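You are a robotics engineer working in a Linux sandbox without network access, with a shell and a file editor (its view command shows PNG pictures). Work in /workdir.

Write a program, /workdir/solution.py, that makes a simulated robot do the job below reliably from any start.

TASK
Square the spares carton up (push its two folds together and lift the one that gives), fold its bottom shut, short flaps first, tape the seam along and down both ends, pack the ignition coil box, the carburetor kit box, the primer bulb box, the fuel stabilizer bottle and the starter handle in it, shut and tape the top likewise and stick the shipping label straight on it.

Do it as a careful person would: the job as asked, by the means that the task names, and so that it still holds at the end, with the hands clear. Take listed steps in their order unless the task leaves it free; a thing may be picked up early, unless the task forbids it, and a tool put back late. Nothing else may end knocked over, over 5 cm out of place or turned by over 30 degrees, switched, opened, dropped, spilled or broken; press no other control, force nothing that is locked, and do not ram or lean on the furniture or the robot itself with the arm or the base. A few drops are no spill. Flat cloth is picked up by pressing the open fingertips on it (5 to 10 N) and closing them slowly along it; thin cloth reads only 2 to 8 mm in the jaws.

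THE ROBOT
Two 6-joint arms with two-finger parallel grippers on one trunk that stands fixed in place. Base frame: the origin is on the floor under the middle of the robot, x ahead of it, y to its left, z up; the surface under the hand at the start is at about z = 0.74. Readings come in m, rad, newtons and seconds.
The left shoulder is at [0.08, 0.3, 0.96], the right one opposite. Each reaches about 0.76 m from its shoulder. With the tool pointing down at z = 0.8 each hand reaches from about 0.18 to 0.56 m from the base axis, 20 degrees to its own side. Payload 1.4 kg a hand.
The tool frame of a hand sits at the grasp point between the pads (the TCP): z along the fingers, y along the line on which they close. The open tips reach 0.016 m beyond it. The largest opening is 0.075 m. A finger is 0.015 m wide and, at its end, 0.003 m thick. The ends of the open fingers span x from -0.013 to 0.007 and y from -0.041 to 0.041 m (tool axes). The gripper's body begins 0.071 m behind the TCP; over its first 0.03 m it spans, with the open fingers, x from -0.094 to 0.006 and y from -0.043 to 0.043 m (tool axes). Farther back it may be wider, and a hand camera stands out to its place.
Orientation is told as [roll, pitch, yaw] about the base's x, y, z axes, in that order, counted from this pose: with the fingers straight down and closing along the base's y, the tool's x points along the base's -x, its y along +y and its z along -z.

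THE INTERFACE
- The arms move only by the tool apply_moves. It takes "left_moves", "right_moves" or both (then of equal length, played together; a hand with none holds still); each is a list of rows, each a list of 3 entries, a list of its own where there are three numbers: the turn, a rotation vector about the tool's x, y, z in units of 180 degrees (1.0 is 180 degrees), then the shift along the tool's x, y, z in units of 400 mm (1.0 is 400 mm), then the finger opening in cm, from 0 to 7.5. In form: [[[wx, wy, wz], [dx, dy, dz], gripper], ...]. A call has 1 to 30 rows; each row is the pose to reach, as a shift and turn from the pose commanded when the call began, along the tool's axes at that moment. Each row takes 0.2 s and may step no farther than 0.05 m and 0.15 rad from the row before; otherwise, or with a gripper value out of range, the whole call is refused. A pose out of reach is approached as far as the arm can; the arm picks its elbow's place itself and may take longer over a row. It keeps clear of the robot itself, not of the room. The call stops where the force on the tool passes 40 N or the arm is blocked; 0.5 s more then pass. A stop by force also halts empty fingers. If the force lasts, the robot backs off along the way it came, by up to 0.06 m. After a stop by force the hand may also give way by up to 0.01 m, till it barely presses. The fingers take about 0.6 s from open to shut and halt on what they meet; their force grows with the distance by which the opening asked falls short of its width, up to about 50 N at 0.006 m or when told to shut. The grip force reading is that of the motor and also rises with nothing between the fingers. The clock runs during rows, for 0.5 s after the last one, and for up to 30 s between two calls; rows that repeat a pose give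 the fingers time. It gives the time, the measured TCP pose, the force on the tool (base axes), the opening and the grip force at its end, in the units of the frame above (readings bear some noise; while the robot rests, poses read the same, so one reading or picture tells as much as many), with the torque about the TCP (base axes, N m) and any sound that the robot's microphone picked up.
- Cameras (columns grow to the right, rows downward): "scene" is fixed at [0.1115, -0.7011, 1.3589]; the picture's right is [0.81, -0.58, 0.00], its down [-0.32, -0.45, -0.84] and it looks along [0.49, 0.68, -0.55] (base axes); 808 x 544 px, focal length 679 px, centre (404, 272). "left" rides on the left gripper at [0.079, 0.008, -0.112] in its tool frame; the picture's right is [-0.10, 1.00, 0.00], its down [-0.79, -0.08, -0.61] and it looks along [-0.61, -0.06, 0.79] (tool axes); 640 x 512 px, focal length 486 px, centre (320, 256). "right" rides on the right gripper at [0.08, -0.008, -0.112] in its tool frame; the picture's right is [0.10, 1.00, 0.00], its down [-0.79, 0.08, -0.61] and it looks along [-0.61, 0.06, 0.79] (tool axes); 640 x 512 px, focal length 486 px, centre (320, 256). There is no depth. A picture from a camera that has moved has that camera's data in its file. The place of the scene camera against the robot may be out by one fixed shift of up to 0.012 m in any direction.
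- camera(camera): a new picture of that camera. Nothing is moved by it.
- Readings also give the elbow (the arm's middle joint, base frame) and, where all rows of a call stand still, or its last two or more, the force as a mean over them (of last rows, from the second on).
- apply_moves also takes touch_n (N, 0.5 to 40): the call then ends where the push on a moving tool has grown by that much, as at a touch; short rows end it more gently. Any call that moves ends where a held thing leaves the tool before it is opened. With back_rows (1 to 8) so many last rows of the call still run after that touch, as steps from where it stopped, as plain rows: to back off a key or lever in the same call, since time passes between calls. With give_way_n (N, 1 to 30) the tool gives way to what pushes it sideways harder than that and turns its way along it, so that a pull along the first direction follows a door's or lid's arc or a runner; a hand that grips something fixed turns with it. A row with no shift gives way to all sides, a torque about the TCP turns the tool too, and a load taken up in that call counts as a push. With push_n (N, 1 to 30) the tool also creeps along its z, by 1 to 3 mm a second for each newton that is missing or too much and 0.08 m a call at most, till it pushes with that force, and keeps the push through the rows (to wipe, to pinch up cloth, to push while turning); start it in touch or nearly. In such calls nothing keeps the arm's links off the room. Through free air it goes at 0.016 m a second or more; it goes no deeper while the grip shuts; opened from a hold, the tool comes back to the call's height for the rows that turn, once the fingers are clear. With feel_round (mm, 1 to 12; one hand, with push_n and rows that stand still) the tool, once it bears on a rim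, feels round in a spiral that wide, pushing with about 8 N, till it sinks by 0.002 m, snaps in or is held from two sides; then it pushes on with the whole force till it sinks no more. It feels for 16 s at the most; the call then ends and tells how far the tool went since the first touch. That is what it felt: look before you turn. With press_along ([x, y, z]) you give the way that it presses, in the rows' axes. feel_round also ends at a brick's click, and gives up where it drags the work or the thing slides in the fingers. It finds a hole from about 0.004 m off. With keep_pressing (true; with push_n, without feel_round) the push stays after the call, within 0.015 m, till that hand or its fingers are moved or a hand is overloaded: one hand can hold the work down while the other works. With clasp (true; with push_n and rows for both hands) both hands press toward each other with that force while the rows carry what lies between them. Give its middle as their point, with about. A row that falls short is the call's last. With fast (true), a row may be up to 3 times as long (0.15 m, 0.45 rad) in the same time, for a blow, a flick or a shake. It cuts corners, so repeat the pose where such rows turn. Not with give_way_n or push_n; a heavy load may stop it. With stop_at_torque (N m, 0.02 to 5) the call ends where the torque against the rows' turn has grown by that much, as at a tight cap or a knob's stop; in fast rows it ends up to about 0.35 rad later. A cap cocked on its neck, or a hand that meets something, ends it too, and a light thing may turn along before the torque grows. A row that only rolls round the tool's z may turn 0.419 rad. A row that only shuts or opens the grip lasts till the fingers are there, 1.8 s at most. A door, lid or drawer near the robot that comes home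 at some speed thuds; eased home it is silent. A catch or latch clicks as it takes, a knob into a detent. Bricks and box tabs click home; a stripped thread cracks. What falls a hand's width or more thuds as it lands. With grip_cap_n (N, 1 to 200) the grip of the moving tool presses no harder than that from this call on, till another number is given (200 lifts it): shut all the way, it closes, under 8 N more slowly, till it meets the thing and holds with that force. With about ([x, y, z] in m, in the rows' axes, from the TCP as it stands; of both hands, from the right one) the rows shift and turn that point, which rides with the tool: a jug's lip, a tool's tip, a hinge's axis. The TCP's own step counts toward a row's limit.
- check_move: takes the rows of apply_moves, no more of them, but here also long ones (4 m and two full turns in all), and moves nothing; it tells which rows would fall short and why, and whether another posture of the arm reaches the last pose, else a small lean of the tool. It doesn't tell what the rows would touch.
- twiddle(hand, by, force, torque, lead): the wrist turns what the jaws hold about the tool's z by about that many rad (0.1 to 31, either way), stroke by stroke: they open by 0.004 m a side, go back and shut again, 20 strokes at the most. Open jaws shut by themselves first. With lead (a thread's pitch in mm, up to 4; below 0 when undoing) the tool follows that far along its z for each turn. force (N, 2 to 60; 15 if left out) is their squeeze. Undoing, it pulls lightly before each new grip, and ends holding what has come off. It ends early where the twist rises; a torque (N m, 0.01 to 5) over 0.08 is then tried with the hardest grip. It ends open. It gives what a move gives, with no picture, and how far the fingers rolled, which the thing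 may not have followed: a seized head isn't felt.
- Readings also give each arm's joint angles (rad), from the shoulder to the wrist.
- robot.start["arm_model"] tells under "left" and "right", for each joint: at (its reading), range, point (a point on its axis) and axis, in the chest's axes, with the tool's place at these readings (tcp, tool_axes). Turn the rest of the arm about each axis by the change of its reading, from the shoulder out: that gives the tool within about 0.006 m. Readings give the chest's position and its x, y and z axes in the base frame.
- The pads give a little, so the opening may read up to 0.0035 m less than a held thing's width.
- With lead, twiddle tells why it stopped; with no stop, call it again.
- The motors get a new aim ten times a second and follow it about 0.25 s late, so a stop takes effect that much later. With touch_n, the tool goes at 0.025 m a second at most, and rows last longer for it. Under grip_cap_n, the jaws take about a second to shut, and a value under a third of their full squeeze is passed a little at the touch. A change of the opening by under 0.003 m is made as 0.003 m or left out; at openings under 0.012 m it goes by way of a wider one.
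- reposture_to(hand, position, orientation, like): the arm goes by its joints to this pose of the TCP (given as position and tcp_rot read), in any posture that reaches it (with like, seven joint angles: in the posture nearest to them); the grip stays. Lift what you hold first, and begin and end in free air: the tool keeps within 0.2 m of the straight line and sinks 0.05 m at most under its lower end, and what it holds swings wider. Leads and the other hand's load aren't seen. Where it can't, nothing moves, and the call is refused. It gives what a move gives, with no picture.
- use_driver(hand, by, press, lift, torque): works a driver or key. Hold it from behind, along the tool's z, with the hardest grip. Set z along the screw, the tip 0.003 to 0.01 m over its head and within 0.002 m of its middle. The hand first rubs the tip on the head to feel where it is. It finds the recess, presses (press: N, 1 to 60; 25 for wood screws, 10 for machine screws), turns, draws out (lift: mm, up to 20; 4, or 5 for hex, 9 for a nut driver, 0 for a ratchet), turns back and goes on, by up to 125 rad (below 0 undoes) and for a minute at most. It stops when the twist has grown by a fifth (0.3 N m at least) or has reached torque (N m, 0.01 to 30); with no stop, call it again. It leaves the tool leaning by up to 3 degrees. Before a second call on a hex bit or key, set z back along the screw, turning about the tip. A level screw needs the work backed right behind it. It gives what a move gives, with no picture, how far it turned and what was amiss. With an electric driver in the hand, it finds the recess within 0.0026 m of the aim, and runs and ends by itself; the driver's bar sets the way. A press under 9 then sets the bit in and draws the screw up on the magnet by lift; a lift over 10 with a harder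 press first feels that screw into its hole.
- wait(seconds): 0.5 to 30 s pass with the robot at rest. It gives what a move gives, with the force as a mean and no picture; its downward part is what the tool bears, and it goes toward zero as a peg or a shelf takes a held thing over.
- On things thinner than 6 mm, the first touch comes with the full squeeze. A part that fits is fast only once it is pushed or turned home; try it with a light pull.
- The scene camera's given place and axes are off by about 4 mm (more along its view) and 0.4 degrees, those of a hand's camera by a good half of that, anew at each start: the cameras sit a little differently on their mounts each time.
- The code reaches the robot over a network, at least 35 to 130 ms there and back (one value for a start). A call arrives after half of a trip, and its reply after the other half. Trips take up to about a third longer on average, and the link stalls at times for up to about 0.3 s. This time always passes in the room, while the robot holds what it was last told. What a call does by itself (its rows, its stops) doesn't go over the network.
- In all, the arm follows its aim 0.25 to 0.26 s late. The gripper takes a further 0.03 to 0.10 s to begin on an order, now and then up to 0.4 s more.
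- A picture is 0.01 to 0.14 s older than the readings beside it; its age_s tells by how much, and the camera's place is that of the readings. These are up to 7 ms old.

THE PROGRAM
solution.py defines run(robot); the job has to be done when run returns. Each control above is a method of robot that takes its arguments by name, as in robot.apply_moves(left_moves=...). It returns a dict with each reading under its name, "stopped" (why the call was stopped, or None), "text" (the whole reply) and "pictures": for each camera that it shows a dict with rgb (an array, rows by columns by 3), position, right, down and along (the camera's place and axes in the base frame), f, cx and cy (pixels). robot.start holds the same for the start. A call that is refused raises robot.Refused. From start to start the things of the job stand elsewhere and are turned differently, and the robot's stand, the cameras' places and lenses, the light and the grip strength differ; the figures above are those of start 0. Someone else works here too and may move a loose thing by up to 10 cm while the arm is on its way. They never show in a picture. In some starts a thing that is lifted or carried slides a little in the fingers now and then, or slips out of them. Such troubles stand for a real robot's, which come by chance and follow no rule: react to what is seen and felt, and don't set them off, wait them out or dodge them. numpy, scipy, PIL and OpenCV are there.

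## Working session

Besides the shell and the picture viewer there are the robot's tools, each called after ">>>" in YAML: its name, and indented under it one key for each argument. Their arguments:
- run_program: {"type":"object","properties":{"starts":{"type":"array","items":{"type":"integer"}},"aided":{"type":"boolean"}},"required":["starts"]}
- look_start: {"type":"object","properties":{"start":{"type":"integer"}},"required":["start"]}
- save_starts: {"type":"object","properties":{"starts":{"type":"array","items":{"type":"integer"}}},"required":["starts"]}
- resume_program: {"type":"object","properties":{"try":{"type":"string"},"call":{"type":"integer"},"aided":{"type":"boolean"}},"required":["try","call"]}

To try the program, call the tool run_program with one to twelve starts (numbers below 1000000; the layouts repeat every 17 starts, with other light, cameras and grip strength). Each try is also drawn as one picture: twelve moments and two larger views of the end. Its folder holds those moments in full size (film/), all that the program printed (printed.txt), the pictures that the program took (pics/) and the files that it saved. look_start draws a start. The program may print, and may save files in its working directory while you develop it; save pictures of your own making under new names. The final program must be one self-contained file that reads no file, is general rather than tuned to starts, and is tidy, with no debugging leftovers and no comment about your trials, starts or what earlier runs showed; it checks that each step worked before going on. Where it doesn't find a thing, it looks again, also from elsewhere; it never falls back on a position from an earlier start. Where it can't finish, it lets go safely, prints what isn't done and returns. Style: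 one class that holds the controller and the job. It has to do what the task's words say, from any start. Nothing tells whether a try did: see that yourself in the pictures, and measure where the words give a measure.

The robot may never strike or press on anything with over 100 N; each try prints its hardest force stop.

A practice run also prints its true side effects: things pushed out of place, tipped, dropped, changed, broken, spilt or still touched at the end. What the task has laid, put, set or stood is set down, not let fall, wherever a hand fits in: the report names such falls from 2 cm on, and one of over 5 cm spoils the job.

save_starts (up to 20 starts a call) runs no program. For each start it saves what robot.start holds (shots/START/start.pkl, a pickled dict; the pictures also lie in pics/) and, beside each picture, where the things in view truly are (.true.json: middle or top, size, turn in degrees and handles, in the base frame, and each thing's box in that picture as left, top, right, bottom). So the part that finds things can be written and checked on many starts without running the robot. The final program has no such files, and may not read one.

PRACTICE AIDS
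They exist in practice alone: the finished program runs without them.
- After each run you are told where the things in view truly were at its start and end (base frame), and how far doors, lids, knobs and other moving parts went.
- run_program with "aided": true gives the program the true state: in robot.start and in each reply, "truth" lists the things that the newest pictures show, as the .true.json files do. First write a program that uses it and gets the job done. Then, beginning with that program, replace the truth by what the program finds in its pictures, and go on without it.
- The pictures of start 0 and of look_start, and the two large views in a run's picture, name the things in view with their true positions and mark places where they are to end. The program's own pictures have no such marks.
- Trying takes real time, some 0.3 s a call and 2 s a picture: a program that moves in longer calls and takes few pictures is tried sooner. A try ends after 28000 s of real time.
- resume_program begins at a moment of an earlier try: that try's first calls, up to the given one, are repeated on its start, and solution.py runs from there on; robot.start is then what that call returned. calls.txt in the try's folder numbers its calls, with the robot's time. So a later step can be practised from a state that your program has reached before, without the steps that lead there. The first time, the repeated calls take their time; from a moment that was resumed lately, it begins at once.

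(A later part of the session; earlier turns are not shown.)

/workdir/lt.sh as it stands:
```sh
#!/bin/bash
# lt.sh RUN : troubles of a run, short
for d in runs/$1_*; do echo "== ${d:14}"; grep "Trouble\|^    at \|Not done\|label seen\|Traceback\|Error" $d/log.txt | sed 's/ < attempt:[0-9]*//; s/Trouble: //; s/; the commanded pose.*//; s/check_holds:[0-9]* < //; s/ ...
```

>>> run_program:
  starts: [52,54,55,57,59,60,61,62,63,64,65,83]
  aided: true

```text
start 52: the program ran to its end; ended at 1361 s after 879 calls; force stops 1, the hardest at 63 N; side effects: none; picture: runs/094_start52/film.png
truly, at the start (base frame, m): spares carton middle [0.492, 0.053, 0.742], turned -87.0 degrees; ignition coil box middle [0.668, 0.385, 0.758], turned 84.0 degrees; spares carton inside top [0.45, 0.051, 0.818], turned -87.0 degrees; carburetor kit box middle [0.417, 0.221, 0.752], turned -174.0 degrees; primer bulb box middle [0.468, 0.463, 0.756], turned -85.0 degrees; fuel stabilizer bottle middle [0.589, 0.227, 0.753], turned -103.0 degrees; starter handle middle [0.314, 0.172, 0.75], turned 57.0 degrees; shipping label middle [0.553, -0.462, 0.815], turned -62.0 degrees; red tape gun middle [0.353, -0.379, 0.769], turned 91.0 degrees; label feeder middle [0.576, -0.45, 0.777], turned -62.0 degrees; spares carton right bottom flap middle [0.417, -0.131, 0.744], turned to -0.0 degrees (shut 90.0, open 0.0); spares carton back bottom flap middle [0.412, -0.101, 0.751], turned to 0.0 degrees (shut 90.0, open 0.0); spares carton right wall middle [0.5, -0.127, 0.744], turned to 2.0 degrees (shut 90.0, open 0.0); spares carton back wall middle [0.498, -0.097, 0.751], turned to 178.0 degrees (shut 90.0, open 0.0)
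truly, at the end (base frame, m): spares carton middle [0.451, -0.006, 0.79], turned -100.0 degrees; shipping label middle [0.352, 0.017, 0.84], turned -12.0 degrees; red tape gun middle [0.354, -0.378, 0.769], turned 89.0 degrees; label feeder middle [0.576, -0.45, 0.777], turned -62.0 degrees; spares carton right wall middle [0.356, -0.1, 0.79], turned to 88.0 degrees (shut 90.0, open 0.0); spares carton left wall middle [0.394, 0.111, 0.79], turned to 88.0 degrees (shut 90.0, open 0.0)
truly, parts that move: spares carton right bottom flap turns from 90 (shut) to 0 (open) degrees: -0 at the start, -0 to 153.3 on the way, 89.7 at the end; spares carton back bottom flap turns from 90 (shut) to 0 (open) degrees: 0 at the start, 0 to 90.4 on the way, 90.2 at the end; spares carton right wall turns from 90 (shut) to 0 (open) degrees: 2 at the start, 2 to 134.7 on the way, 88 at the end; spares carton back wall turns from 90 (shut) to 0 (open) degrees: 178 at the start, 45.3 to 178 on the way, 92 at the end; spares carton left bottom flap turns from 90 (shut) to 0 (open) degrees: 0 at the start, 0 to 157.7 on the way, 89.7 at the end; spares carton left wall turns from 90 (shut) to 0 (open) degrees: 2 at the start, 2 to 134.7 on the way, 88 at the end; spares carton front bottom flap turns from 90 (shut) to 0 (open) degrees: 0 at the start, 0 to 90.5 on the way, 90.2 at the end; spares carton left top flap turns from 90 (shut) to 0 (open) degrees: 0 at the start, -81.8 to 142.1 on the way, 90 at the end

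start 54: the program ran to its end; ended at 1515 s after 957 calls; force stops 0; side effects: none; picture: runs/094_start54/film.png
truly, at the start (base frame, m): spares carton middle [0.357, 0.123, 0.742], turned -76.0 degrees; ignition coil box middle [0.568, 0.298, 0.758], turned -24.0 degrees; spares carton inside top [0.316, 0.114, 0.818], turned -76.0 degrees; carburetor kit box middle [0.275, 0.443, 0.752], turned 23.0 degrees; primer bulb box middle [0.444, 0.494, 0.756], turned -74.0 degrees; fuel stabilizer bottle middle [0.398, 0.354, 0.753], turned -61.0 degrees; starter handle middle [0.289, 0.322, 0.75], turned -93.0 degrees; shipping label middle [0.549, -0.338, 0.815], turned -63.0 degrees; spares carton back bottom flap middle [0.308, -0.042, 0.751], turned to 0.0 degrees (shut 90.0, open 0.0); spares carton right bottom flap middle [0.319, -0.071, 0.744], turned to -0.0 degrees (shut 90.0, open 0.0); spares carton front bottom flap middle [0.273, 0.103, 0.742], turned to 0.0 degrees (shut 90.0, open 0.0); spares carton back wall middle [0.392, -0.022, 0.751], turned to 178.0 degrees (shut 90.0, open 0.0); spares carton left bottom flap middle [0.27, 0.133, 0.748], turned to 0.0 degrees (shut 90.0, open 0.0); spares carton right wall middle [0.399, -0.052, 0.744], turned to 2.0 degrees (shut 90.0, open 0.0); spares carton left wall middle [0.35, 0.153, 0.748], turned to 2.0 degrees (shut 90.0, open 0.0); spares carton back top flap middle [0.476, -0.002, 0.751], turned to 0.0 degrees (shut 90.0, open 0.0)
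truly, at the end (base frame, m): spares carton middle [0.467, -0.007, 0.79], turned -102.0 degrees; shipping label middle [0.37, 0.011, 0.84], turned -13.0 degrees; red tape gun middle [0.402, -0.343, 0.769], turned 91.0 degrees; label feeder middle [0.572, -0.326, 0.777], turned -63.0 degrees; spares carton right wall middle [0.37, -0.098, 0.79], turned to 88.0 degrees (shut 90.0, open 0.0)
truly, parts that move: spares carton back bottom flap turns from 90 (shut) to 0 (open) degrees: 0 at the start, 0 to 90.3 on the way, 90.1 at the end; spares carton right bottom flap turns from 90 (shut) to 0 (open) degrees: -0 at the start, -0 to 146.3 on the way, 89.7 at the end; spares carton front bottom flap turns from 90 (shut) to 0 (open) degrees: 0 at the start, 0 to 90.4 on the way, 90.1 at the end; spares carton back wall turns from 90 (shut) to 0 (open) degrees: 178 at the start, 45.7 to 178 on the way, 92 at the end; spares carton left bottom flap turns from 90 (shut) to 0 (open) degrees: 0 at the start, 0 to 157.5 on the way, 89.7 at the end; spares carton right wall turns from 90 (shut) to 0 (open) degrees: 2 at the start, 2 to 134.3 on the way, 88 at the end; spares carton left wall turns from 90 (shut) to 0 (open) degrees: 2 at the start, 2 to 134.3 on the way, 88 at the end; spares carton back top flap turns from 90 (shut) to 0 (open) degrees: 0 at the start, -1.5 to 90.3 on the way, 90.3 at the end

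start 55: the program ran to its end; ended at 1449 s after 951 calls; force stops 0; side effects: none; picture: runs/094_start55/film.png
truly, at the start (base frame, m): spares carton middle [0.443, -0.014, 0.742], turned -71.0 degrees; ignition coil box middle [0.669, 0.243, 0.758], turned 135.0 degrees; spares carton inside top [0.403, -0.028, 0.818], turned -71.0 degrees; carburetor kit box middle [0.671, 0.404, 0.752], turned -152.0 degrees; primer bulb box middle [0.454, 0.275, 0.756], turned -168.0 degrees; fuel stabilizer bottle middle [0.295, 0.397, 0.753], turned -147.0 degrees; starter handle middle [0.269, 0.21, 0.75], turned 7.0 degrees; shipping label middle [0.495, -0.359, 0.815], turned -100.0 degrees; spares carton front bottom flap middle [0.361, -0.042, 0.742], turned to 0.0 degrees (shut 90.0, open 0.0); spares carton left bottom flap middle [0.355, -0.013, 0.748], turned to 0.0 degrees (shut 90.0, open 0.0); spares carton back bottom flap middle [0.409, -0.184, 0.751], turned to 0.0 degrees (shut 90.0, open 0.0); spares carton left wall middle [0.433, 0.014, 0.748], turned to 2.0 degrees (shut 90.0, open 0.0); spares carton back wall middle [0.491, -0.156, 0.751], turned to 178.0 degrees (shut 90.0, open 0.0); spares carton left top flap middle [0.511, 0.041, 0.748], turned to 0.0 degrees (shut 90.0, open 0.0); spares carton front top flap middle [0.524, 0.014, 0.742], turned to 0.0 degrees (shut 90.0, open 0.0); spares carton back top flap middle [0.573, -0.128, 0.751], turned to 0.0 degrees (shut 90.0, open 0.0)
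truly, at the end (base frame, m): spares carton middle [0.464, -0.016, 0.79], turned -100.0 degrees; shipping label middle [0.368, 0.003, 0.84], turned -11.0 degrees; red tape gun middle [0.283, -0.384, 0.769], turned 91.0 degrees; label feeder middle [0.52, -0.363, 0.777], turned -100.0 degrees; spares carton right wall middle [0.369, -0.108, 0.79], turned to 89.4 degrees (shut 90.0, open 0.0); spares carton right top flap middle [0.376, -0.07, 0.834], turned to 90.0 degrees (shut 90.0, open 0.0)
truly, parts that move: spares carton front bottom flap turns from 90 (shut) to 0 (open) degrees: 0 at the start, 0 to 90.6 on the way, 90.3 at the end; spares carton left bottom flap turns from 90 (shut) to 0 (open) degrees: 0 at the start, 0 to 156.2 on the way, 89.7 at the end; spares carton back bottom flap turns from 90 (shut) to 0 (open) degrees: 0 at the start, 0 to 90.6 on the way, 90.2 at the end; spares carton left wall turns from 90 (shut) to 0 (open) degrees: 2 at the start, 2 to 134.1 on the way, 89.4 at the end; spares carton back wall turns from 90 (shut) to 0 (open) degrees: 178 at the start, 45.9 to 178 on the way, 90.6 at the end; spares carton left top flap turns from 90 (shut) to 0 (open) degrees: 0 at the start, -82.2 to 142 on the way, 90 at the end; spares carton front top flap turns from 90 (shut) to 0 (open) degrees: 0 at the start, 0 to 90.3 on the way, 90.2 at the end; spares carton back top flap turns from 90 (shut) to 0 (open) degrees: 0 at the start, 0 to 90.4 on the way, 90.3 at the end

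start 57: the program ran to its end; ended at 1358 s after 825 calls; force stops 0; side effects: none; picture: runs/094_start57/film.png
truly, at the start (base frame, m): ignition coil box middle [0.446, 0.341, 0.758], turned -116.0 degrees; spares carton inside top [0.281, 0.025, 0.818], turned -25.0 degrees; carburetor kit box middle [0.558, 0.472, 0.752], turned 178.0 degrees; primer bulb box middle [0.427, 0.484, 0.756], turned -119.0 degrees; fuel stabilizer bottle middle [0.583, 0.268, 0.753], turned -17.0 degrees; starter handle middle [0.315, 0.428, 0.75], turned 33.0 degrees; shipping label middle [0.441, -0.318, 0.815], turned -112.0 degrees; spares carton left bottom flap middle [0.237, 0.001, 0.748], turned to 0.0 degrees (shut 90.0, open 0.0); spares carton front bottom flap middle [0.263, -0.015, 0.742], turned to 0.0 degrees (shut 90.0, open 0.0); spares carton left wall middle [0.271, 0.076, 0.748], turned to 2.0 degrees (shut 90.0, open 0.0); spares carton back bottom flap middle [0.399, -0.078, 0.751], turned to 0.0 degrees (shut 90.0, open 0.0); spares carton back wall middle [0.435, 0.0, 0.751], turned to 178.0 degrees (shut 90.0, open 0.0); spares carton left top flap middle [0.306, 0.151, 0.748], turned to 0.0 degrees (shut 90.0, open 0.0); spares carton right bottom flap middle [0.428, -0.087, 0.744], turned to -0.0 degrees (shut 90.0, open 0.0); spares carton front top flap middle [0.335, 0.142, 0.742], turned to 0.0 degrees (shut 90.0, open 0.0); spares carton back top flap middle [0.471, 0.079, 0.751], turned to 0.0 degrees (shut 90.0, open 0.0)
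truly, at the end (base frame, m): spares carton middle [0.343, 0.062, 0.79], turned 39.0 degrees; shipping label middle [0.377, 0.031, 0.84], turned -50.0 degrees; red tape gun middle [0.295, -0.411, 0.769], turned 89.0 degrees; label feeder middle [0.466, -0.328, 0.777], turned -112.0 degrees
truly, parts that move: spares carton left bottom flap turns from 90 (shut) to 0 (open) degrees: 0 at the start, 0 to 157.8 on the way, 89.7 at the end; spares carton front bottom flap turns from 90 (shut) to 0 (open) degrees: 0 at the start, 0 to 90.6 on the way, 90 at the end; spares carton left wall turns from 90 (shut) to 0 (open) degrees: 2 at the start, 2 to 135 on the way, 88.9 at the end; spares carton back bottom flap turns from 90 (shut) to 0 (open) degrees: 0 at the start, 0 to 90.5 on the way, 90 at the end; spares carton back wall turns from 90 (shut) to 0 (open) degrees: 178 at the start, 45 to 178 on the way, 91.1 at the end; spares carton left top flap turns from 90 (shut) to 0 (open) degrees: 0 at the start, -77.1 to 142 on the way, 89.9 at the end; spares carton right bottom flap turns from 90 (shut) to 0 (open) degrees: -0 at the start, -0.1 to 149.3 on the way, 89.7 at the end; spares carton front top flap turns from 90 (shut) to 0 (open) degrees: 0 at the start, -0.2 to 90.3 on the way, 90.3 at the end

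start 59: the program ran to its end; ended at 1359 s after 872 calls; force stops 1, the hardest at 66 N; side effects: none; picture: runs/094_start59/film.png
truly, at the start (base frame, m): spares carton middle [0.469, -0.048, 0.742], turned -111.0 degrees; ignition coil box middle [0.662, 0.144, 0.758], turned 93.0 degrees; spares carton inside top [0.43, -0.033, 0.818], turned -111.0 degrees; carburetor kit box middle [0.543, 0.235, 0.752], turned 86.0 degrees; primer bulb box middle [0.407, 0.41, 0.756], turned -54.0 degrees; fuel stabilizer bottle middle [0.487, 0.134, 0.753], turned 164.0 degrees; starter handle middle [0.415, 0.257, 0.75], turned -47.0 degrees; shipping label middle [0.525, -0.432, 0.815], turned -67.0 degrees; spares carton back bottom flap middle [0.335, -0.157, 0.751], turned to 0.0 degrees (shut 90.0, open 0.0); spares carton right bottom flap middle [0.328, -0.187, 0.744], turned to -0.0 degrees (shut 90.0, open 0.0); spares carton back wall middle [0.416, -0.188, 0.751], turned to 178.0 degrees (shut 90.0, open 0.0); spares carton left bottom flap middle [0.403, 0.01, 0.748], turned to 0.0 degrees (shut 90.0, open 0.0); spares carton front bottom flap middle [0.388, -0.017, 0.742], turned to 0.0 degrees (shut 90.0, open 0.0); spares carton right wall middle [0.405, -0.216, 0.744], turned to 2.0 degrees (shut 90.0, open 0.0); spares carton left wall middle [0.48, -0.02, 0.748], turned to 2.0 degrees (shut 90.0, open 0.0); spares carton back top flap middle [0.496, -0.219, 0.751], turned to 0.0 degrees (shut 90.0, open 0.0)
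truly, at the end (base frame, m): spares carton middle [0.468, -0.014, 0.79], turned -101.0 degrees; shipping label middle [0.373, 0.009, 0.84], turned -13.0 degrees; red tape gun middle [0.387, -0.463, 0.769], turned 86.0 degrees; label feeder middle [0.549, -0.422, 0.777], turned -67.0 degrees; spares carton right wall middle [0.371, -0.107, 0.79], turned to 87.9 degrees (shut 90.0, open 0.0); spares carton right top flap middle [0.377, -0.069, 0.834], turned to 90.0 degrees (shut 90.0, open 0.0)
truly, parts that move: spares carton back bottom flap turns from 90 (shut) to 0 (open) degrees: 0 at the start, 0 to 90.4 on the way, 90 at the end; spares carton right bottom flap turns from 90 (shut) to 0 (open) degrees: -0 at the start, -0 to 153.9 on the way, 89.7 at the end; spares carton back wall turns from 90 (shut) to 0 (open) degrees: 178 at the start, 45.5 to 178 on the way, 92.1 at the end; spares carton left bottom flap turns from 90 (shut) to 0 (open) degrees: 0 at the start, 0 to 151.5 on the way, 89.7 at the end; spares carton front bottom flap turns from 90 (shut) to 0 (open) degrees: 0 at the start, 0 to 90.4 on the way, 90.1 at the end; spares carton right wall turns from 90 (shut) to 0 (open) degrees: 2 at the start, 2 to 134.5 on the way, 87.9 at the end; spares carton left wall turns from 90 (shut) to 0 (open) degrees: 2 at the start, 2 to 134.5 on the way, 87.9 at the end; spares carton back top flap turns from 90 (shut) to 0 (open) degrees: 0 at the start, -0.6 to 90.3 on the way, 90.3 at the end

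start 60: the program ran to its end; ended at 1317 s after 814 calls; force stops 0; side effects: none; picture: runs/094_start60/film.png
truly, at the start (base frame, m): ignition coil box middle [0.692, 0.196, 0.758], turned -58.0 degrees; spares carton inside top [0.457, 0.127, 0.818], turned -120.0 degrees; carburetor kit box middle [0.557, 0.508, 0.752], turned 56.0 degrees; primer bulb box middle [0.731, 0.374, 0.756], turned -136.0 degrees; fuel stabilizer bottle middle [0.702, 0.518, 0.753], turned 102.0 degrees; starter handle middle [0.552, 0.4, 0.75], turned -60.0 degrees; shipping label middle [0.657, -0.282, 0.815], turned -77.0 degrees; spares carton back bottom flap middle [0.344, 0.019, 0.751], turned to 0.0 degrees (shut 90.0, open 0.0); spares carton right bottom flap middle [0.332, -0.009, 0.744], turned to -0.0 degrees (shut 90.0, open 0.0); spares carton back wall middle [0.418, -0.024, 0.751], turned to 178.0 degrees (shut 90.0, open 0.0); spares carton right wall middle [0.403, -0.05, 0.744], turned to 2.0 degrees (shut 90.0, open 0.0); spares carton right top flap middle [0.474, -0.092, 0.744], turned to -0.0 degrees (shut 90.0, open 0.0); spares carton front bottom flap middle [0.419, 0.149, 0.742], turned to 0.0 degrees (shut 90.0, open 0.0); spares carton back top flap middle [0.493, -0.067, 0.751], turned to 0.0 degrees (shut 90.0, open 0.0); spares carton left bottom flap middle [0.437, 0.173, 0.748], turned to 0.0 degrees (shut 90.0, open 0.0); spares carton left wall middle [0.509, 0.132, 0.748], turned to 2.0 degrees (shut 90.0, open 0.0)
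truly, at the end (base frame, m): spares carton middle [0.457, -0.019, 0.79], turned -101.0 degrees; shipping label middle [0.359, 0.001, 0.84], turned -11.0 degrees; red tape gun middle [0.5, -0.373, 0.769], turned 92.0 degrees; spares carton right wall middle [0.362, -0.113, 0.79], turned to 87.9 degrees (shut 90.0, open 0.0)
truly, parts that move: spares carton back bottom flap turns from 90 (shut) to 0 (open) degrees: 0 at the start, 0 to 90.4 on the way, 90.1 at the end; spares carton right bottom flap turns from 90 (shut) to 0 (open) degrees: -0 at the start, -0 to 147.1 on the way, 89.7 at the end; spares carton back wall turns from 90 (shut) to 0 (open) degrees: 178 at the start, 46.4 to 178 on the way, 92.1 at the end; spares carton right wall turns from 90 (shut) to 0 (open) degrees: 2 at the start, 2 to 133.6 on the way, 87.9 at the end; spares carton right top flap turns from 90 (shut) to 0 (open) degrees: -0 at the start, -81.4 to 144.8 on the way, 90 at the end; spares carton front bottom flap turns from 90 (shut) to 0 (open) degrees: 0 at the start, 0 to 90.4 on the way, 90.2 at the end; spares carton back top flap turns from 90 (shut) to 0 (open) degrees: 0 at the start, -0.9 to 90.3 on the way, 90.3 at the end; spares carton left bottom flap turns from 90 (shut) to 0 (open) degrees: 0 at the start, 0 to 156.5 on the way, 89.7 at the end

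start 61: the program ran to its end; ended at 1180 s after 775 calls; force stops 0; side effects: none; picture: runs/094_start61/film.png
truly, at the start (base frame, m): ignition coil box middle [0.505, 0.271, 0.758], turned -173.0 degrees; spares carton inside top [0.283, 0.01, 0.818], turned -77.0 degrees; carburetor kit box middle [0.61, 0.449, 0.752], turned 174.0 degrees; primer bulb box middle [0.407, 0.209, 0.756], turned -81.0 degrees; fuel stabilizer bottle middle [0.523, 0.159, 0.753], turned -35.0 degrees; starter handle middle [0.384, 0.3, 0.75], turned -178.0 degrees; shipping label middle [0.56, -0.419, 0.815], turned -53.0 degrees; spares carton back wall middle [0.357, -0.126, 0.751], turned to 178.0 degrees (shut 90.0, open 0.0); spares carton back bottom flap middle [0.273, -0.146, 0.751], turned to 0.0 degrees (shut 90.0, open 0.0); spares carton right bottom flap middle [0.284, -0.174, 0.744], turned to -0.0 degrees (shut 90.0, open 0.0); spares carton back top flap middle [0.441, -0.107, 0.751], turned to 0.0 degrees (shut 90.0, open 0.0); spares carton front bottom flap middle [0.24, 0.0, 0.742], turned to 0.0 degrees (shut 90.0, open 0.0); spares carton left wall middle [0.317, 0.049, 0.748], turned to 2.0 degrees (shut 90.0, open 0.0); spares carton right top flap middle [0.444, -0.137, 0.744], turned to -0.0 degrees (shut 90.0, open 0.0); spares carton left bottom flap middle [0.237, 0.031, 0.748], turned to 0.0 degrees (shut 90.0, open 0.0); spares carton front top flap middle [0.408, 0.039, 0.742], turned to 0.0 degrees (shut 90.0, open 0.0)
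truly, at the end (base frame, m): spares carton middle [0.47, 0.004, 0.79], turned -91.0 degrees; ignition coil box middle [0.366, -0.001, 0.765], turned 90.0 degrees; spares carton inside top [0.393, 0.005, 0.748], turned -91.0 degrees; carburetor kit box middle [0.42, -0.045, 0.759], turned 92.0 degrees; primer bulb box middle [0.425, -0.004, 0.787], turned 94.0 degrees; fuel stabilizer bottle middle [0.421, 0.047, 0.76], turned -88.0 degrees; starter handle middle [0.626, -0.296, 0.762], turned -30.0 degrees; shipping label middle [0.56, -0.419, 0.815], turned -53.0 degrees; red tape gun middle [0.351, -0.405, 0.769], turned 91.0 degrees; spares carton left top flap middle [0.394, 0.135, 0.862], turned to -42.7 degrees (shut 90.0, open 0.0); spares carton right top flap middle [0.393, -0.132, 0.861], turned to -45.7 degrees (shut 90.0, open 0.0); label feeder middle [0.581, -0.403, 0.777], turned -53.0 degrees; spares carton left wall middle [0.394, 0.109, 0.79], turned to 87.7 degrees (shut 90.0, open 0.0)
truly, parts that move: spares carton back wall turns from 90 (shut) to 0 (open) degrees: 178 at the start, 45 to 178 on the way, 92.3 at the end; spares carton back bottom flap turns from 90 (shut) to 0 (open) degrees: 0 at the start, 0 to 90.5 on the way, 90.3 at the end; spares carton right bottom flap turns from 90 (shut) to 0 (open) degrees: -0 at the start, -0 to 156.1 on the way, 90 at the end; spares carton back top flap turns from 90 (shut) to 0 (open) degrees: 0 at the start, -1.9 to 2.1 on the way, 1.3 at the end; spares carton front bottom flap turns from 90 (shut) to 0 (open) degrees: 0 at the start, 0 to 90.4 on the way, 90.2 at the end; spares carton left wall turns from 90 (shut) to 0 (open) degrees: 2 at the start, 2 to 135 on the way, 87.7 at the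 end; spares carton right top flap turns from 90 (shut) to 0 (open) degrees: -0 at the start, -81 to -0 on the way, -45.7 at the end; spares carton left bottom flap turns from 90 (shut) to 0 (open) degrees: 0 at the start, 0 to 151.5 on the way, 90 at the end

start 62: the program ran to its end; ended at 1872 s after 1401 calls; force stops 2, the hardest at 40 N; side effects: none; picture: runs/094_start62/film.png
truly, at the start (base frame, m): spares carton middle [0.357, -0.042, 0.742], turned -72.0 degrees; ignition coil box middle [0.556, 0.406, 0.758], turned -121.0 degrees; spares carton inside top [0.317, -0.055, 0.818], turned -72.0 degrees; carburetor kit box middle [0.365, 0.366, 0.752], turned -43.0 degrees; primer bulb box middle [0.461, 0.346, 0.756], turned -63.0 degrees; fuel stabilizer bottle middle [0.518, 0.221, 0.753], turned 12.0 degrees; starter handle middle [0.29, 0.228, 0.75], turned 21.0 degrees; shipping label middle [0.597, -0.464, 0.815], turned -95.0 degrees; spares carton left bottom flap middle [0.269, -0.039, 0.748], turned to 0.0 degrees (shut 90.0, open 0.0); spares carton front bottom flap middle [0.275, -0.069, 0.742], turned to 0.0 degrees (shut 90.0, open 0.0); spares carton left wall middle [0.348, -0.014, 0.748], turned to 2.0 degrees (shut 90.0, open 0.0); spares carton back bottom flap middle [0.321, -0.211, 0.751], turned to 0.0 degrees (shut 90.0, open 0.0); spares carton left top flap middle [0.426, 0.012, 0.748], turned to 0.0 degrees (shut 90.0, open 0.0); spares carton back wall middle [0.403, -0.185, 0.751], turned to 178.0 degrees (shut 90.0, open 0.0); spares carton front top flap middle [0.439, -0.016, 0.742], turned to 0.0 degrees (shut 90.0, open 0.0); spares carton right bottom flap middle [0.334, -0.239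, 0.744], turned to -0.0 degrees (shut 90.0, open 0.0)
truly, at the end (base frame, m): spares carton middle [0.372, 0.013, 0.742], turned -94.0 degrees; ignition coil box middle [0.556, 0.406, 0.758], turned -121.0 degrees; carburetor kit box middle [0.321, 0.281, 0.752], turned -4.0 degrees; primer bulb box middle [0.461, 0.346, 0.756], turned -63.0 degrees; fuel stabilizer bottle middle [0.524, 0.265, 0.753], turned -4.0 degrees; starter handle middle [0.288, 0.433, 0.75], turned 120.0 degrees; shipping label middle [0.597, -0.464, 0.815], turned -95.0 degrees; red tape gun middle [0.417, -0.418, 0.769], turned 83.0 degrees; spares carton left wall middle [0.38, 0.117, 0.819], turned to 87.5 degrees (shut 90.0, open 0.0); spares carton right wall middle [0.364, -0.096, 0.819], turned to 87.5 degrees (shut 90.0, open 0.0); spares carton left top flap middle [0.462, 0.11, 0.819], turned to 1.3 degrees (shut 90.0, open 0.0)
truly, parts that move: spares carton left bottom flap turns from 90 (shut) to 0 (open) degrees: 0 at the start, 0 to 153.4 on the way, 90 at the end; spares carton front bottom flap turns from 90 (shut) to 0 (open) degrees: 0 at the start, 0 to 90.4 on the way, 90.2 at the end; spares carton left wall turns from 90 (shut) to 0 (open) degrees: 2 at the start, 2 to 135 on the way, 87.5 at the end; spares carton back bottom flap turns from 90 (shut) to 0 (open) degrees: 0 at the start, 0 to 90.3 on the way, 90.2 at the end; spares carton left top flap turns from 90 (shut) to 0 (open) degrees: 0 at the start, 0 to 1.9 on the way, 1.3 at the end; spares carton back wall turns from 90 (shut) to 0 (open) degrees: 178 at the start, 45 to 178 on the way, 92.5 at the end; spares carton front top flap turns from 90 (shut) to 0 (open) degrees: 0 at the start,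 0 to 3.4 on the way, 0.6 at the end; spares carton right bottom flap turns from 90 (shut) to 0 (open) degrees: -0 at the start, -0 to 148.2 on the way, 89.9 at the end

start 63: the program ran to its end; ended at 1374 s after 854 calls; force stops 0; side effects: none; picture: runs/094_start63/film.png
truly, at the start (base frame, m): spares carton middle [0.388, 0.091, 0.742], turned -83.0 degrees; ignition coil box middle [0.239, 0.435, 0.758], turned -26.0 degrees; spares carton inside top [0.346, 0.087, 0.818], turned -83.0 degrees; carburetor kit box middle [0.579, 0.285, 0.752], turned -11.0 degrees; primer bulb box middle [0.475, 0.264, 0.756], turned 150.0 degrees; fuel stabilizer bottle middle [0.408, 0.419, 0.753], turned 40.0 degrees; starter handle middle [0.286, 0.279, 0.75], turned -57.0 degrees; shipping label middle [0.423, -0.383, 0.815], turned -61.0 degrees; spares carton back bottom flap middle [0.319, -0.067, 0.751], turned to 0.0 degrees (shut 90.0, open 0.0); spares carton right bottom flap middle [0.326, -0.097, 0.744], turned to -0.0 degrees (shut 90.0, open 0.0); spares carton front bottom flap middle [0.302, 0.082, 0.742], turned to 0.0 degrees (shut 90.0, open 0.0); spares carton left bottom flap middle [0.303, 0.112, 0.748], turned to 0.0 degrees (shut 90.0, open 0.0); spares carton back wall middle [0.405, -0.057, 0.751], turned to 178.0 degrees (shut 90.0, open 0.0); spares carton right wall middle [0.408, -0.088, 0.744], turned to 2.0 degrees (shut 90.0, open 0.0); spares carton left wall middle [0.384, 0.121, 0.748], turned to 2.0 degrees (shut 90.0, open 0.0); spares carton back top flap middle [0.491, -0.048, 0.751], turned to 0.0 degrees (shut 90.0, open 0.0)
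truly, at the end (base frame, m): spares carton middle [0.458, -0.01, 0.79], turned -101.0 degrees; shipping label middle [0.361, 0.005, 0.84], turned -11.0 degrees; red tape gun middle [0.245, -0.33, 0.769], turned 94.0 degrees; label feeder middle [0.446, -0.371, 0.777], turned -61.0 degrees; spares carton right wall middle [0.361, -0.102, 0.79], turned to 88.5 degrees (shut 90.0, open 0.0)
truly, parts that move: spares carton back bottom flap turns from 90 (shut) to 0 (open) degrees: 0 at the start, 0 to 90.4 on the way, 90 at the end; spares carton right bottom flap turns from 90 (shut) to 0 (open) degrees: -0 at the start, -0 to 152 on the way, 89.7 at the end; spares carton front bottom flap turns from 90 (shut) to 0 (open) degrees: 0 at the start, 0 to 90.5 on the way, 90 at the end; spares carton left bottom flap turns from 90 (shut) to 0 (open) degrees: 0 at the start, 0 to 154.4 on the way, 89.7 at the end; spares carton back wall turns from 90 (shut) to 0 (open) degrees: 178 at the start, 45 to 178 on the way, 91.5 at the end; spares carton right wall turns from 90 (shut) to 0 (open) degrees: 2 at the start, 2 to 135 on the way, 88.5 at the end; spares carton left wall turns from 90 (shut) to 0 (open) degrees: 2 at the start, 2 to 135 on the way, 88.5 at the end; spares carton back top flap turns from 90 (shut) to 0 (open) degrees: 0 at the start, -0.8 to 90.3 on the way, 90.3 at the end

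start 64: the program ran to its end; ended at 1359 s after 877 calls; force stops 1, the hardest at 43 N; side effects: none; picture: runs/094_start64/film.png
truly, at the start (base frame, m): ignition coil box middle [0.455, 0.232, 0.758], turned -61.0 degrees; spares carton inside top [0.242, 0.104, 0.818], turned -81.0 degrees; carburetor kit box middle [0.508, 0.401, 0.752], turned -146.0 degrees; primer bulb box middle [0.655, 0.314, 0.756], turned 81.0 degrees; fuel stabilizer bottle middle [0.545, -0.009, 0.753], turned -105.0 degrees; starter handle middle [0.375, 0.38, 0.75], turned -84.0 degrees; shipping label middle [0.466, -0.295, 0.815], turned -100.0 degrees; red tape gun middle [0.288, -0.43, 0.769], turned 88.0 degrees; spares carton left top flap middle [0.36, 0.154, 0.748], turned to 0.0 degrees (shut 90.0, open 0.0); spares carton left wall middle [0.279, 0.14, 0.748], turned to 2.0 degrees (shut 90.0, open 0.0); spares carton front top flap middle [0.369, 0.125, 0.742], turned to 0.0 degrees (shut 90.0, open 0.0); label feeder middle [0.491, -0.3, 0.777], turned -100.0 degrees; spares carton back top flap middle [0.394, -0.023, 0.751], turned to 0.0 degrees (shut 90.0, open 0.0); spares carton right bottom flap middle [0.232, -0.081, 0.744], turned to -0.0 degrees (shut 90.0, open 0.0); spares carton back wall middle [0.308, -0.037, 0.751], turned to 178.0 degrees (shut 90.0, open 0.0); spares carton back bottom flap middle [0.223, -0.052, 0.751], turned to 0.0 degrees (shut 90.0, open 0.0)
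truly, at the end (base frame, m): spares carton middle [0.459, -0.007, 0.79], turned -99.0 degrees; shipping label middle [0.355, 0.01, 0.84], turned -11.0 degrees; red tape gun middle [0.281, -0.432, 0.769], turned 86.0 degrees; label feeder middle [0.491, -0.3, 0.777], turned -100.0 degrees; spares carton right wall middle [0.366, -0.101, 0.79], turned to 88.8 degrees (shut 90.0, open 0.0); spares carton left wall middle [0.401, 0.11, 0.79], turned to 88.8 degrees (shut 90.0, open 0.0)
truly, parts that move: spares carton left top flap turns from 90 (shut) to 0 (open) degrees: 0 at the start, -84.6 to 142 on the way, 90 at the end; spares carton left wall turns from 90 (shut) to 0 (open) degrees: 2 at the start, 2 to 134.7 on the way, 88.8 at the end; spares carton front top flap turns from 90 (shut) to 0 (open) degrees: 0 at the start, 0 to 90.3 on the way, 90.2 at the end; spares carton back top flap turns from 90 (shut) to 0 (open) degrees: 0 at the start, -1 to 90.4 on the way, 90.3 at the end; spares carton right bottom flap turns from 90 (shut) to 0 (open) degrees: -0 at the start, -0 to 154.6 on the way, 89.7 at the end; spares carton back wall turns from 90 (shut) to 0 (open) degrees: 178 at the start, 45.3 to 178 on the way, 91.2 at the end; spares carton back bottom flap turns from 90 (shut) to 0 (open) degrees: 0 at the start, 0 to 90.6 on the way, 90.2 at the end; spares carton right top flap turns from 90 (shut) to 0 (open) degrees: -0 at the start, -79.4 to 144 on the way, 90 at the end

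start 65: the program ran to its end; ended at 860 s after 509 calls; force stops 1, the hardest at 40 N; side effects: none; picture: runs/094_start65/film.png
truly, at the start (base frame, m): spares carton middle [0.348, 0.061, 0.742], turned -63.0 degrees; ignition coil box middle [0.609, 0.106, 0.758], turned 85.0 degrees; spares carton inside top [0.31, 0.042, 0.818], turned -63.0 degrees; carburetor kit box middle [0.344, 0.292, 0.752], turned 163.0 degrees; primer bulb box middle [0.666, 0.382, 0.756], turned 68.0 degrees; fuel stabilizer bottle middle [0.376, 0.402, 0.753], turned 108.0 degrees; starter handle middle [0.453, 0.293, 0.75], turned 99.0 degrees; shipping label middle [0.657, -0.357, 0.815], turned -82.0 degrees; spares carton back bottom flap middle [0.338, -0.112, 0.751], turned to 0.0 degrees (shut 90.0, open 0.0); spares carton front bottom flap middle [0.271, 0.022, 0.742], turned to 0.0 degrees (shut 90.0, open 0.0); spares carton left bottom flap middle [0.261, 0.051, 0.748], turned to 0.0 degrees (shut 90.0, open 0.0); spares carton right bottom flap middle [0.355, -0.137, 0.744], turned to -0.0 degrees (shut 90.0, open 0.0); spares carton back wall middle [0.415, -0.073, 0.751], turned to 178.0 degrees (shut 90.0, open 0.0); spares carton left wall middle [0.334, 0.088, 0.748], turned to 2.0 degrees (shut 90.0, open 0.0); spares carton right wall middle [0.429, -0.1, 0.744], turned to 2.0 degrees (shut 90.0, open 0.0); spares carton back top flap middle [0.492, -0.034, 0.751], turned to 0.0 degrees (shut 90.0, open 0.0)
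truly, at the end (base frame, m): spares carton middle [0.378, -0.077, 0.864], turned -35.0 degrees; ignition coil box middle [0.582, 0.266, 0.758], turned 85.0 degrees; spares carton inside top [0.422, -0.014, 0.906], turned -35.0 degrees; carburetor kit box middle [0.284, 0.523, 0.752], turned -135.0 degrees; primer bulb box middle [0.666, 0.382, 0.756], turned 68.0 degrees; fuel stabilizer bottle middle [0.376, 0.402, 0.753], turned 108.0 degrees; starter handle middle [0.474, 0.325, 0.75], turned 93.0 degrees; shipping label middle [0.657, -0.357, 0.815], turned -82.0 degrees; red tape gun middle [0.456, -0.557, 0.767], turned 118.0 degrees; spares carton left wall middle [0.337, 0.046, 0.864], turned to 87.4 degrees (shut 90.0, open 0.0); spares carton front bottom flap middle [0.4, -0.045, 0.912], turned to 90.3 degrees (shut 90.0, open 0.0)
truly, parts that move: spares carton back bottom flap turns from 90 (shut) to 0 (open) degrees: 0 at the start, 0 to 90.5 on the way, 90.4 at the end; spares carton front bottom flap turns from 90 (shut) to 0 (open) degrees: 0 at the start, 0 to 90.4 on the way, 90.3 at the end; spares carton left bottom flap turns from 90 (shut) to 0 (open) degrees: 0 at the start, 0 to 152.6 on the way, 92.4 at the end; spares carton right bottom flap turns from 90 (shut) to 0 (open) degrees: -0 at the start, -0 to 156.6 on the way, 95.1 at the end; spares carton back wall turns from 90 (shut) to 0 (open) degrees: 178 at the start, 45.3 to 178 on the way, 92.6 at the end; spares carton left wall turns from 90 (shut) to 0 (open) degrees: 2 at the start, 2 to 134.7 on the way, 87.4 at the end; spares carton right wall turns from 90 (shut) to 0 (open) degrees: 2 at the start, 2 to 134.7 on the way, 87.4 at the end; spares carton back top flap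 turns from 90 (shut) to 0 (open) degrees: 0 at the start, -1.6 to 1.9 on the way, 1.9 at the end

start 83: the program ran to its end; ended at 1653 s after 995 calls; force stops 0; side effects: none; picture: runs/094_start83/film.png
truly, at the start (base frame, m): spares carton middle [0.301, -0.247, 0.742], turned -125.0 degrees; ignition coil box middle [0.477, -0.168, 0.758], turned 41.0 degrees; spares carton inside top [0.266, -0.223, 0.818], turned -125.0 degrees; carburetor kit box middle [0.6, -0.028, 0.752], turned 48.0 degrees; primer bulb box middle [0.513, 0.047, 0.756], turned 43.0 degrees; fuel stabilizer bottle middle [0.357, 0.067, 0.753], turned -119.0 degrees; starter handle middle [0.368, -0.039, 0.75], turned 42.0 degrees; spares carton back top flap middle [0.287, -0.42, 0.751], turned to 0.0 degrees (shut 90.0, open 0.0); spares carton back wall middle [0.216, -0.37, 0.751], turned to 178.0 degrees (shut 90.0, open 0.0); leaflet middle [0.486, -0.491, 0.873], turned -137.0 degrees; spares carton front top flap middle [0.372, -0.296, 0.742], turned to 0.0 degrees (shut 90.0, open 0.0); spares carton left top flap middle [0.386, -0.269, 0.748], turned to 0.0 degrees (shut 90.0, open 0.0); spares carton left wall middle [0.318, -0.222, 0.748], turned to 2.0 degrees (shut 90.0, open 0.0); spares carton back bottom flap middle [0.145, -0.321, 0.751], turned to 0.0 degrees (shut 90.0, open 0.0); spares carton front bottom flap middle [0.23, -0.198, 0.742], turned to 0.0 degrees (shut 90.0, open 0.0); spares carton left bottom flap middle [0.25, -0.175, 0.748], turned to 0.0 degrees (shut 90.0, open 0.0)
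truly, at the end (base frame, m): spares carton middle [0.344, 0.075, 0.79], turned 28.0 degrees; shipping label middle [0.401, -0.021, 0.84], turned -63.0 degrees; leaflet middle [0.481, -0.477, 0.873], turned -140.0 degrees; label feeder middle [0.063, -0.55, 0.777], turned -157.0 degrees
truly, parts that move: spares carton back top flap turns from 90 (shut) to 0 (open) degrees: 0 at the start, -0.3 to 90.3 on the way, 90.3 at the end; spares carton back wall turns from 90 (shut) to 0 (open) degrees: 178 at the start, 45.1 to 178 on the way, 90.7 at the end; spares carton front top flap turns from 90 (shut) to 0 (open) degrees: 0 at the start, -0.3 to 90.3 on the way, 90.3 at the end; spares carton left top flap turns from 90 (shut) to 0 (open) degrees: 0 at the start, -83.9 to 142 on the way, 90 at the end; spares carton left wall turns from 90 (shut) to 0 (open) degrees: 2 at the start, 2 to 134.9 on the way, 89.3 at the end; spares carton back bottom flap turns from 90 (shut) to 0 (open) degrees: 0 at the start, 0 to 90.5 on the way, 90 at the end; spares carton front bottom flap turns from 90 (shut) to 0 (open) degrees: 0 at the start, 0 to 90.6 on the way, 90 at the end; spares carton left bottom flap turns from 90 (shut) to 0 (open) degrees: 0 at the start, 0 to 156.7 on the way, 89.7 at the end
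```

```bash
cd /workdir; ./lt.sh 094; grep -h "STOP" runs/094_*/log.txt | cut -c1-140
```

```text
== 52
the starter handle wasn't gripped as it should be @take < transfer < bring < clear < arrange #84
   label seen [ 0.0045  0.0037 -2.0163] 1.0 110 -12.0
== 54
the tape has a gap, or doesn't hold the flaps down @tape #349
the starter handle wasn't where it had been @approach < take < transfer < pack #696
   label seen [ 0.0046 -0.0024 -2.4772] 0.67 109 -13.0
== 55
the carburetor kit box has slipped out of the left hand @travel < put #484
   label seen [ 0.0075 -0.0023 -1.503 ] 1.0 109 -11.0
== 57
   label seen [0.0021 0.0029 1.3741] 0.93 113 -50.0
== 59
the starter handle wasn't gripped as it should be @take < transfer < pack #601
   label seen [ 0.0067  0.0044 -2.0041] 0.95 108 -13.0
== 60
stopped in row 7 (left hand): the arm was blocked @move < drag < drag_spare < bring < pack #485
   x2
   label seen [ 0.0042  0.001  -0.9563] 0.9 108 -11.0
== 61
the fuel stabilizer bottle wasn't where it had been @approach < take < transfer < bring < clear #111
the starter handle has slipped out of the left hand @travel < put #637
the starter handle isn't to be seen @see < recover #659
   x6
Not done: packing the starter handle, folding the top's short flaps, folding the top's long flaps, taping the top, labelling the carton, checking the 
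== 62
stopped in row 5 (left hand): the force on the tool passed its limit at 40 N (the readings are from after the stop) @move < square < square_up #158
stopped in row 6 (left hand): the force on the tool passed its limit at 40 N (the readings are from after the stop) @move < square < square_up #179
the flaps are out of reach @plan_flaps < sopen_top #448
   x3
the carton has been moved @check_carton < reach < sopen_top #488
the carburetor kit box can't be put into the carton @pack #640
   x7
Not done: packing the carburetor kit box, packing the fuel stabilizer bottle, packing the ignition coil box, packing the primer bulb box, packing the 
== 63
   label seen [ 0.0043 -0.0052 -0.2267] 0.96 108 -11.0
== 64
the starter handle wasn't gripped as it should be @take < transfer < pack #593
the carton has been moved @check_carton < reach < carry < stand < shut_long #681
   x2
   label seen [-0.0022 -0.001  -1.2669] 0.96 104 -11.0
== 65
stopped in row 7 (left hand): the force on the tool passed its limit at 40 N (the readings are from after the stop) @move < square < square_up #144
the tape gun has slipped out of the right hand @move < nudge #320
the tape gun has slipped out of the right hand @travel < put #390
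the tape gun isn't to be seen @see < recover #412
   x5
Not done: taping the bottom, standing the carton upright, packing the carburetor kit box, packing the fuel stabilizer bottle, packing the ignition coi
== 83
the primer bulb box wasn't where it had been @approach < take < transfer < bring < clear #160
the primer bulb box wasn't where it had been @approach < take < transfer < pack #688
   label seen [ 0.0058 -0.0057 -3.1712] 0.91 109 -63.0
  STOP 84 ['stopped in row 2 (left hand): the force on the tool passed its limit at 63 N (the readings are from after the stop); the command
  STOP 350 ['right hand out of reach, approached as far as the arm can: row 4 (row 4: the arm would meet the other arm; short by 0.005 m and
  STOP 484 ['heard: thud', 'stopped in row 10 (left hand): the held thing left the tool; the commanded pose is now the measured one']
  STOP 600 ['stopped in row 1 (left hand): the force on the tool passed its limit at 66 N (the readings are from after the stop); the comman
  STOP 485 ['stopped in row 7 (left hand): the arm was blocked; the commanded pose is now the measured one']
  STOP 500 ['stopped in row 7 (left hand): the arm was blocked; the commanded pose is now the measured one']
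  STOP 535 ['left hand out of reach, approached as far as the arm can: row 8 (row 8: joint 4 at its end (1 is at the shoulder); short by 0.0
  STOP 637 ['heard: thud', 'stopped in row 16 (left hand): the held thing left the tool; the commanded pose is now the measured one']
  STOP 158 ['stopped in row 5 (left hand): the force on the tool passed its limit at 40 N (the readings are from after the stop); the comman
  STOP 179 ['stopped in row 6 (left hand): the force on the tool passed its limit at 40 N (the readings are from after the stop); the comman
  STOP 592 ['stopped in row 1 (left hand): the force on the tool passed its limit at 43 N (the readings are from after the stop); the comman
  STOP 144 ['stopped in row 7 (left hand): the force on the tool passed its limit at 40 N (the readings are from after the stop); the comman
  STOP 320 ['stopped in row 4 (right hand): the held thing left the tool; the commanded pose is now the measured one']
  STOP 377 ['left hand out of reach, approached as far as the arm can: row 2 (row 2: the arm would meet the other arm; short by 0.008 m and 
  STOP 380 ['right hand out of reach, approached as far as the arm can: row 2 (row 2: the arm would meet the other arm; short by 0.009 m and
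  STOP 390 ['heard: thud', 'stopped in row 30 (right hand): the held thing left the tool; the commanded pose is now the measured one']
```

```bash
cd /workdir && sed -n '/MARK taping the bottom/,$p' runs/094_start62/log.txt | grep -v " pt \|leaflet" | cut -c1-170 | head -48
```

```text
MARK taping the bottom call 395 t 656.1 cpu 63
   carry [0.39 0.  ] -90 [ 0.  0. -1.] 1.13
   find carton #409 -2 -2 -1 mm -2.3 deg sk 87/87 0.93 246 | 14 4 -1 mm 59.8 deg sk 89/87 0.22 275
   tape #409 [ 0.47  0.42 -0.15 -0.14  0.66  0.65  0.64  0.66  0.66  0.66  0.66  0.67  0.67  0.66  0.71]
   carry [0.39 0.  ] -90 [-1. -0. -0.] 0.95
   find carton #422 -4 1 0 mm 0.5 deg sk 88/87 0.89 195 | -51 -4 45 mm 0.5 deg sk 87/87 0.55 191
   carry [0.39 0.  ] -90 [-0.  0.  1.] 0.9
   find carton #435 25 6 -29 mm 0.1 deg sk 89/87 0.73 194 | -31 7 -29 mm -1.8 deg sk 88/87 0.23 220
   carry [0.39 0.  ] -88 [-0. -0.  1.] 0.73
   find carton #448 25 6 -29 mm -0.0 deg sk 89/87 0.70 235 | 92 10 -29 mm 0.2 deg sk 89/87 0.15 235
   plans [-inf, 0.92]
Trouble: the flaps are out of reach
    at plan_flaps:1854 < splay:1897 < open_top:2280 < attempt:2313 #448
== trouble #449 at [ 0.365 -0.004  0.819] x -88.1 z [1.   0.03 0.  ] skew 87 bot [? 90 90 90] top [? 0 ? 1]
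   find carton #457 24 7 -29 mm 0.1 deg sk 89/87 0.55 257 | 24 7 -29 mm 0.2 deg sk 89/87 0.55 256
   find carton #464 25 7 -29 mm -0.0 deg sk 89/87 0.56 535 | 25 7 -29 mm -0.1 deg sk 89/87 0.56 535
   find carbure #464 -7 5 mm -1.3 deg 0.93 46 | -7 6 mm -2.1 deg 0.87 46
   plans [-inf, 0.86]
Trouble: the flaps are out of reach
    at plan_flaps:1854 < splay:1897 < open_top:2280 < attempt:2313 #464
== trouble #465 at [ 0.365 -0.004  0.819] x -88.1 z [1.   0.03 0.  ] skew 87 bot [90 90 90 90] top [? ? ? 1]
   find carton #473 24 5 -29 mm -0.2 deg sk 89/87 0.55 287 | 24 5 -29 mm -0.2 deg sk 89/87 0.55 287
   plans [-inf, 0.79]
Trouble: the flaps are out of reach
    at plan_flaps:1854 < splay:1897 < open_top:2280 < attempt:2313 #473
== trouble #474 at [ 0.365 -0.004  0.819] x -88.1 z [1.   0.03 0.  ] skew 87 bot [90 90 90 90] top [? ? 0 ?]
   find carton #482 25 7 -29 mm 0.3 deg sk 89/87 0.58 262 | 25 7 -29 mm 0.3 deg sk 89/87 0.47 298
   plans [-0.16, 0.42]
   find carton #488 24 20 -29 mm -0.4 deg sk 89/87 0.76 187
Trouble: the carton has been moved
    at check_carton:1297 < reach:1038 < splay:1898 < open_top:2280 < attempt:2313 #488
== trouble #489 at [ 0.365 -0.004  0.819] x -88.1 z [1.   0.03 0.  ] skew 87 bot [90 90 90 ?] top [0 0 0 1]
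   find carton #497 25 6 -29 mm -0.1 deg sk 89/87 0.74 281
   plans [0.25, 0.72]
   find carton #502 24 7 -29 mm -0.6 deg sk 89/87 0.67 128
   sweep left 21 off 0.012 f 0.5 [-0.   1.7 -3. ] slid -0.012
   sweep right 1 off 0.004 f 1.3 [ 0.5 -1.3 -2. ] slid -0.004
   sweep left 20 off 0.011 f 2.3 [ 0.3  3.9 -3.9] slid -0.011
   sweep right -3 off 0.005 f 3.9 [ 1.2 -3.6 -4. ] slid -0.004
   sweep left 16 off 0.010 f 3.4 [-0.   4.9 -4.5] slid -0.010
   sweep right -15 off 0.008 f 5.5 [ 0.3 -4.1 -5.8] slid -0.006
   sweep left -33 off 0.038 f -8.3 [-0.9 -6.6  5.2] slid -0.006
== bent #510 at [0.362 0.054 0.873] x -82.2 z [ 0.99  0.14 -0.  ] skew 88 bot [90 89 90 ?] top [0 0 0 1]
   find carton #517 27 2 -29 mm -0.1 deg sk 90/88 0.66 314 | 27 2 -29 mm -0.1 deg sk 90/88 0.66 314
MARK standing the carton upright call 517 t 868.7 cpu 85
   move plan carbure left 180.0 0.0 0.0 0.0 0.0 0.0 1.3
   move plan carbure left 180.0 0.0 0.0 0.0 0.0 0.0 1.3
   approach carbure -7 5 mm -1.3 deg -> -4 1 mm 0.3 deg dz 2 1.0 74 [np.float64(0.41), np.float64(1.0)]
```

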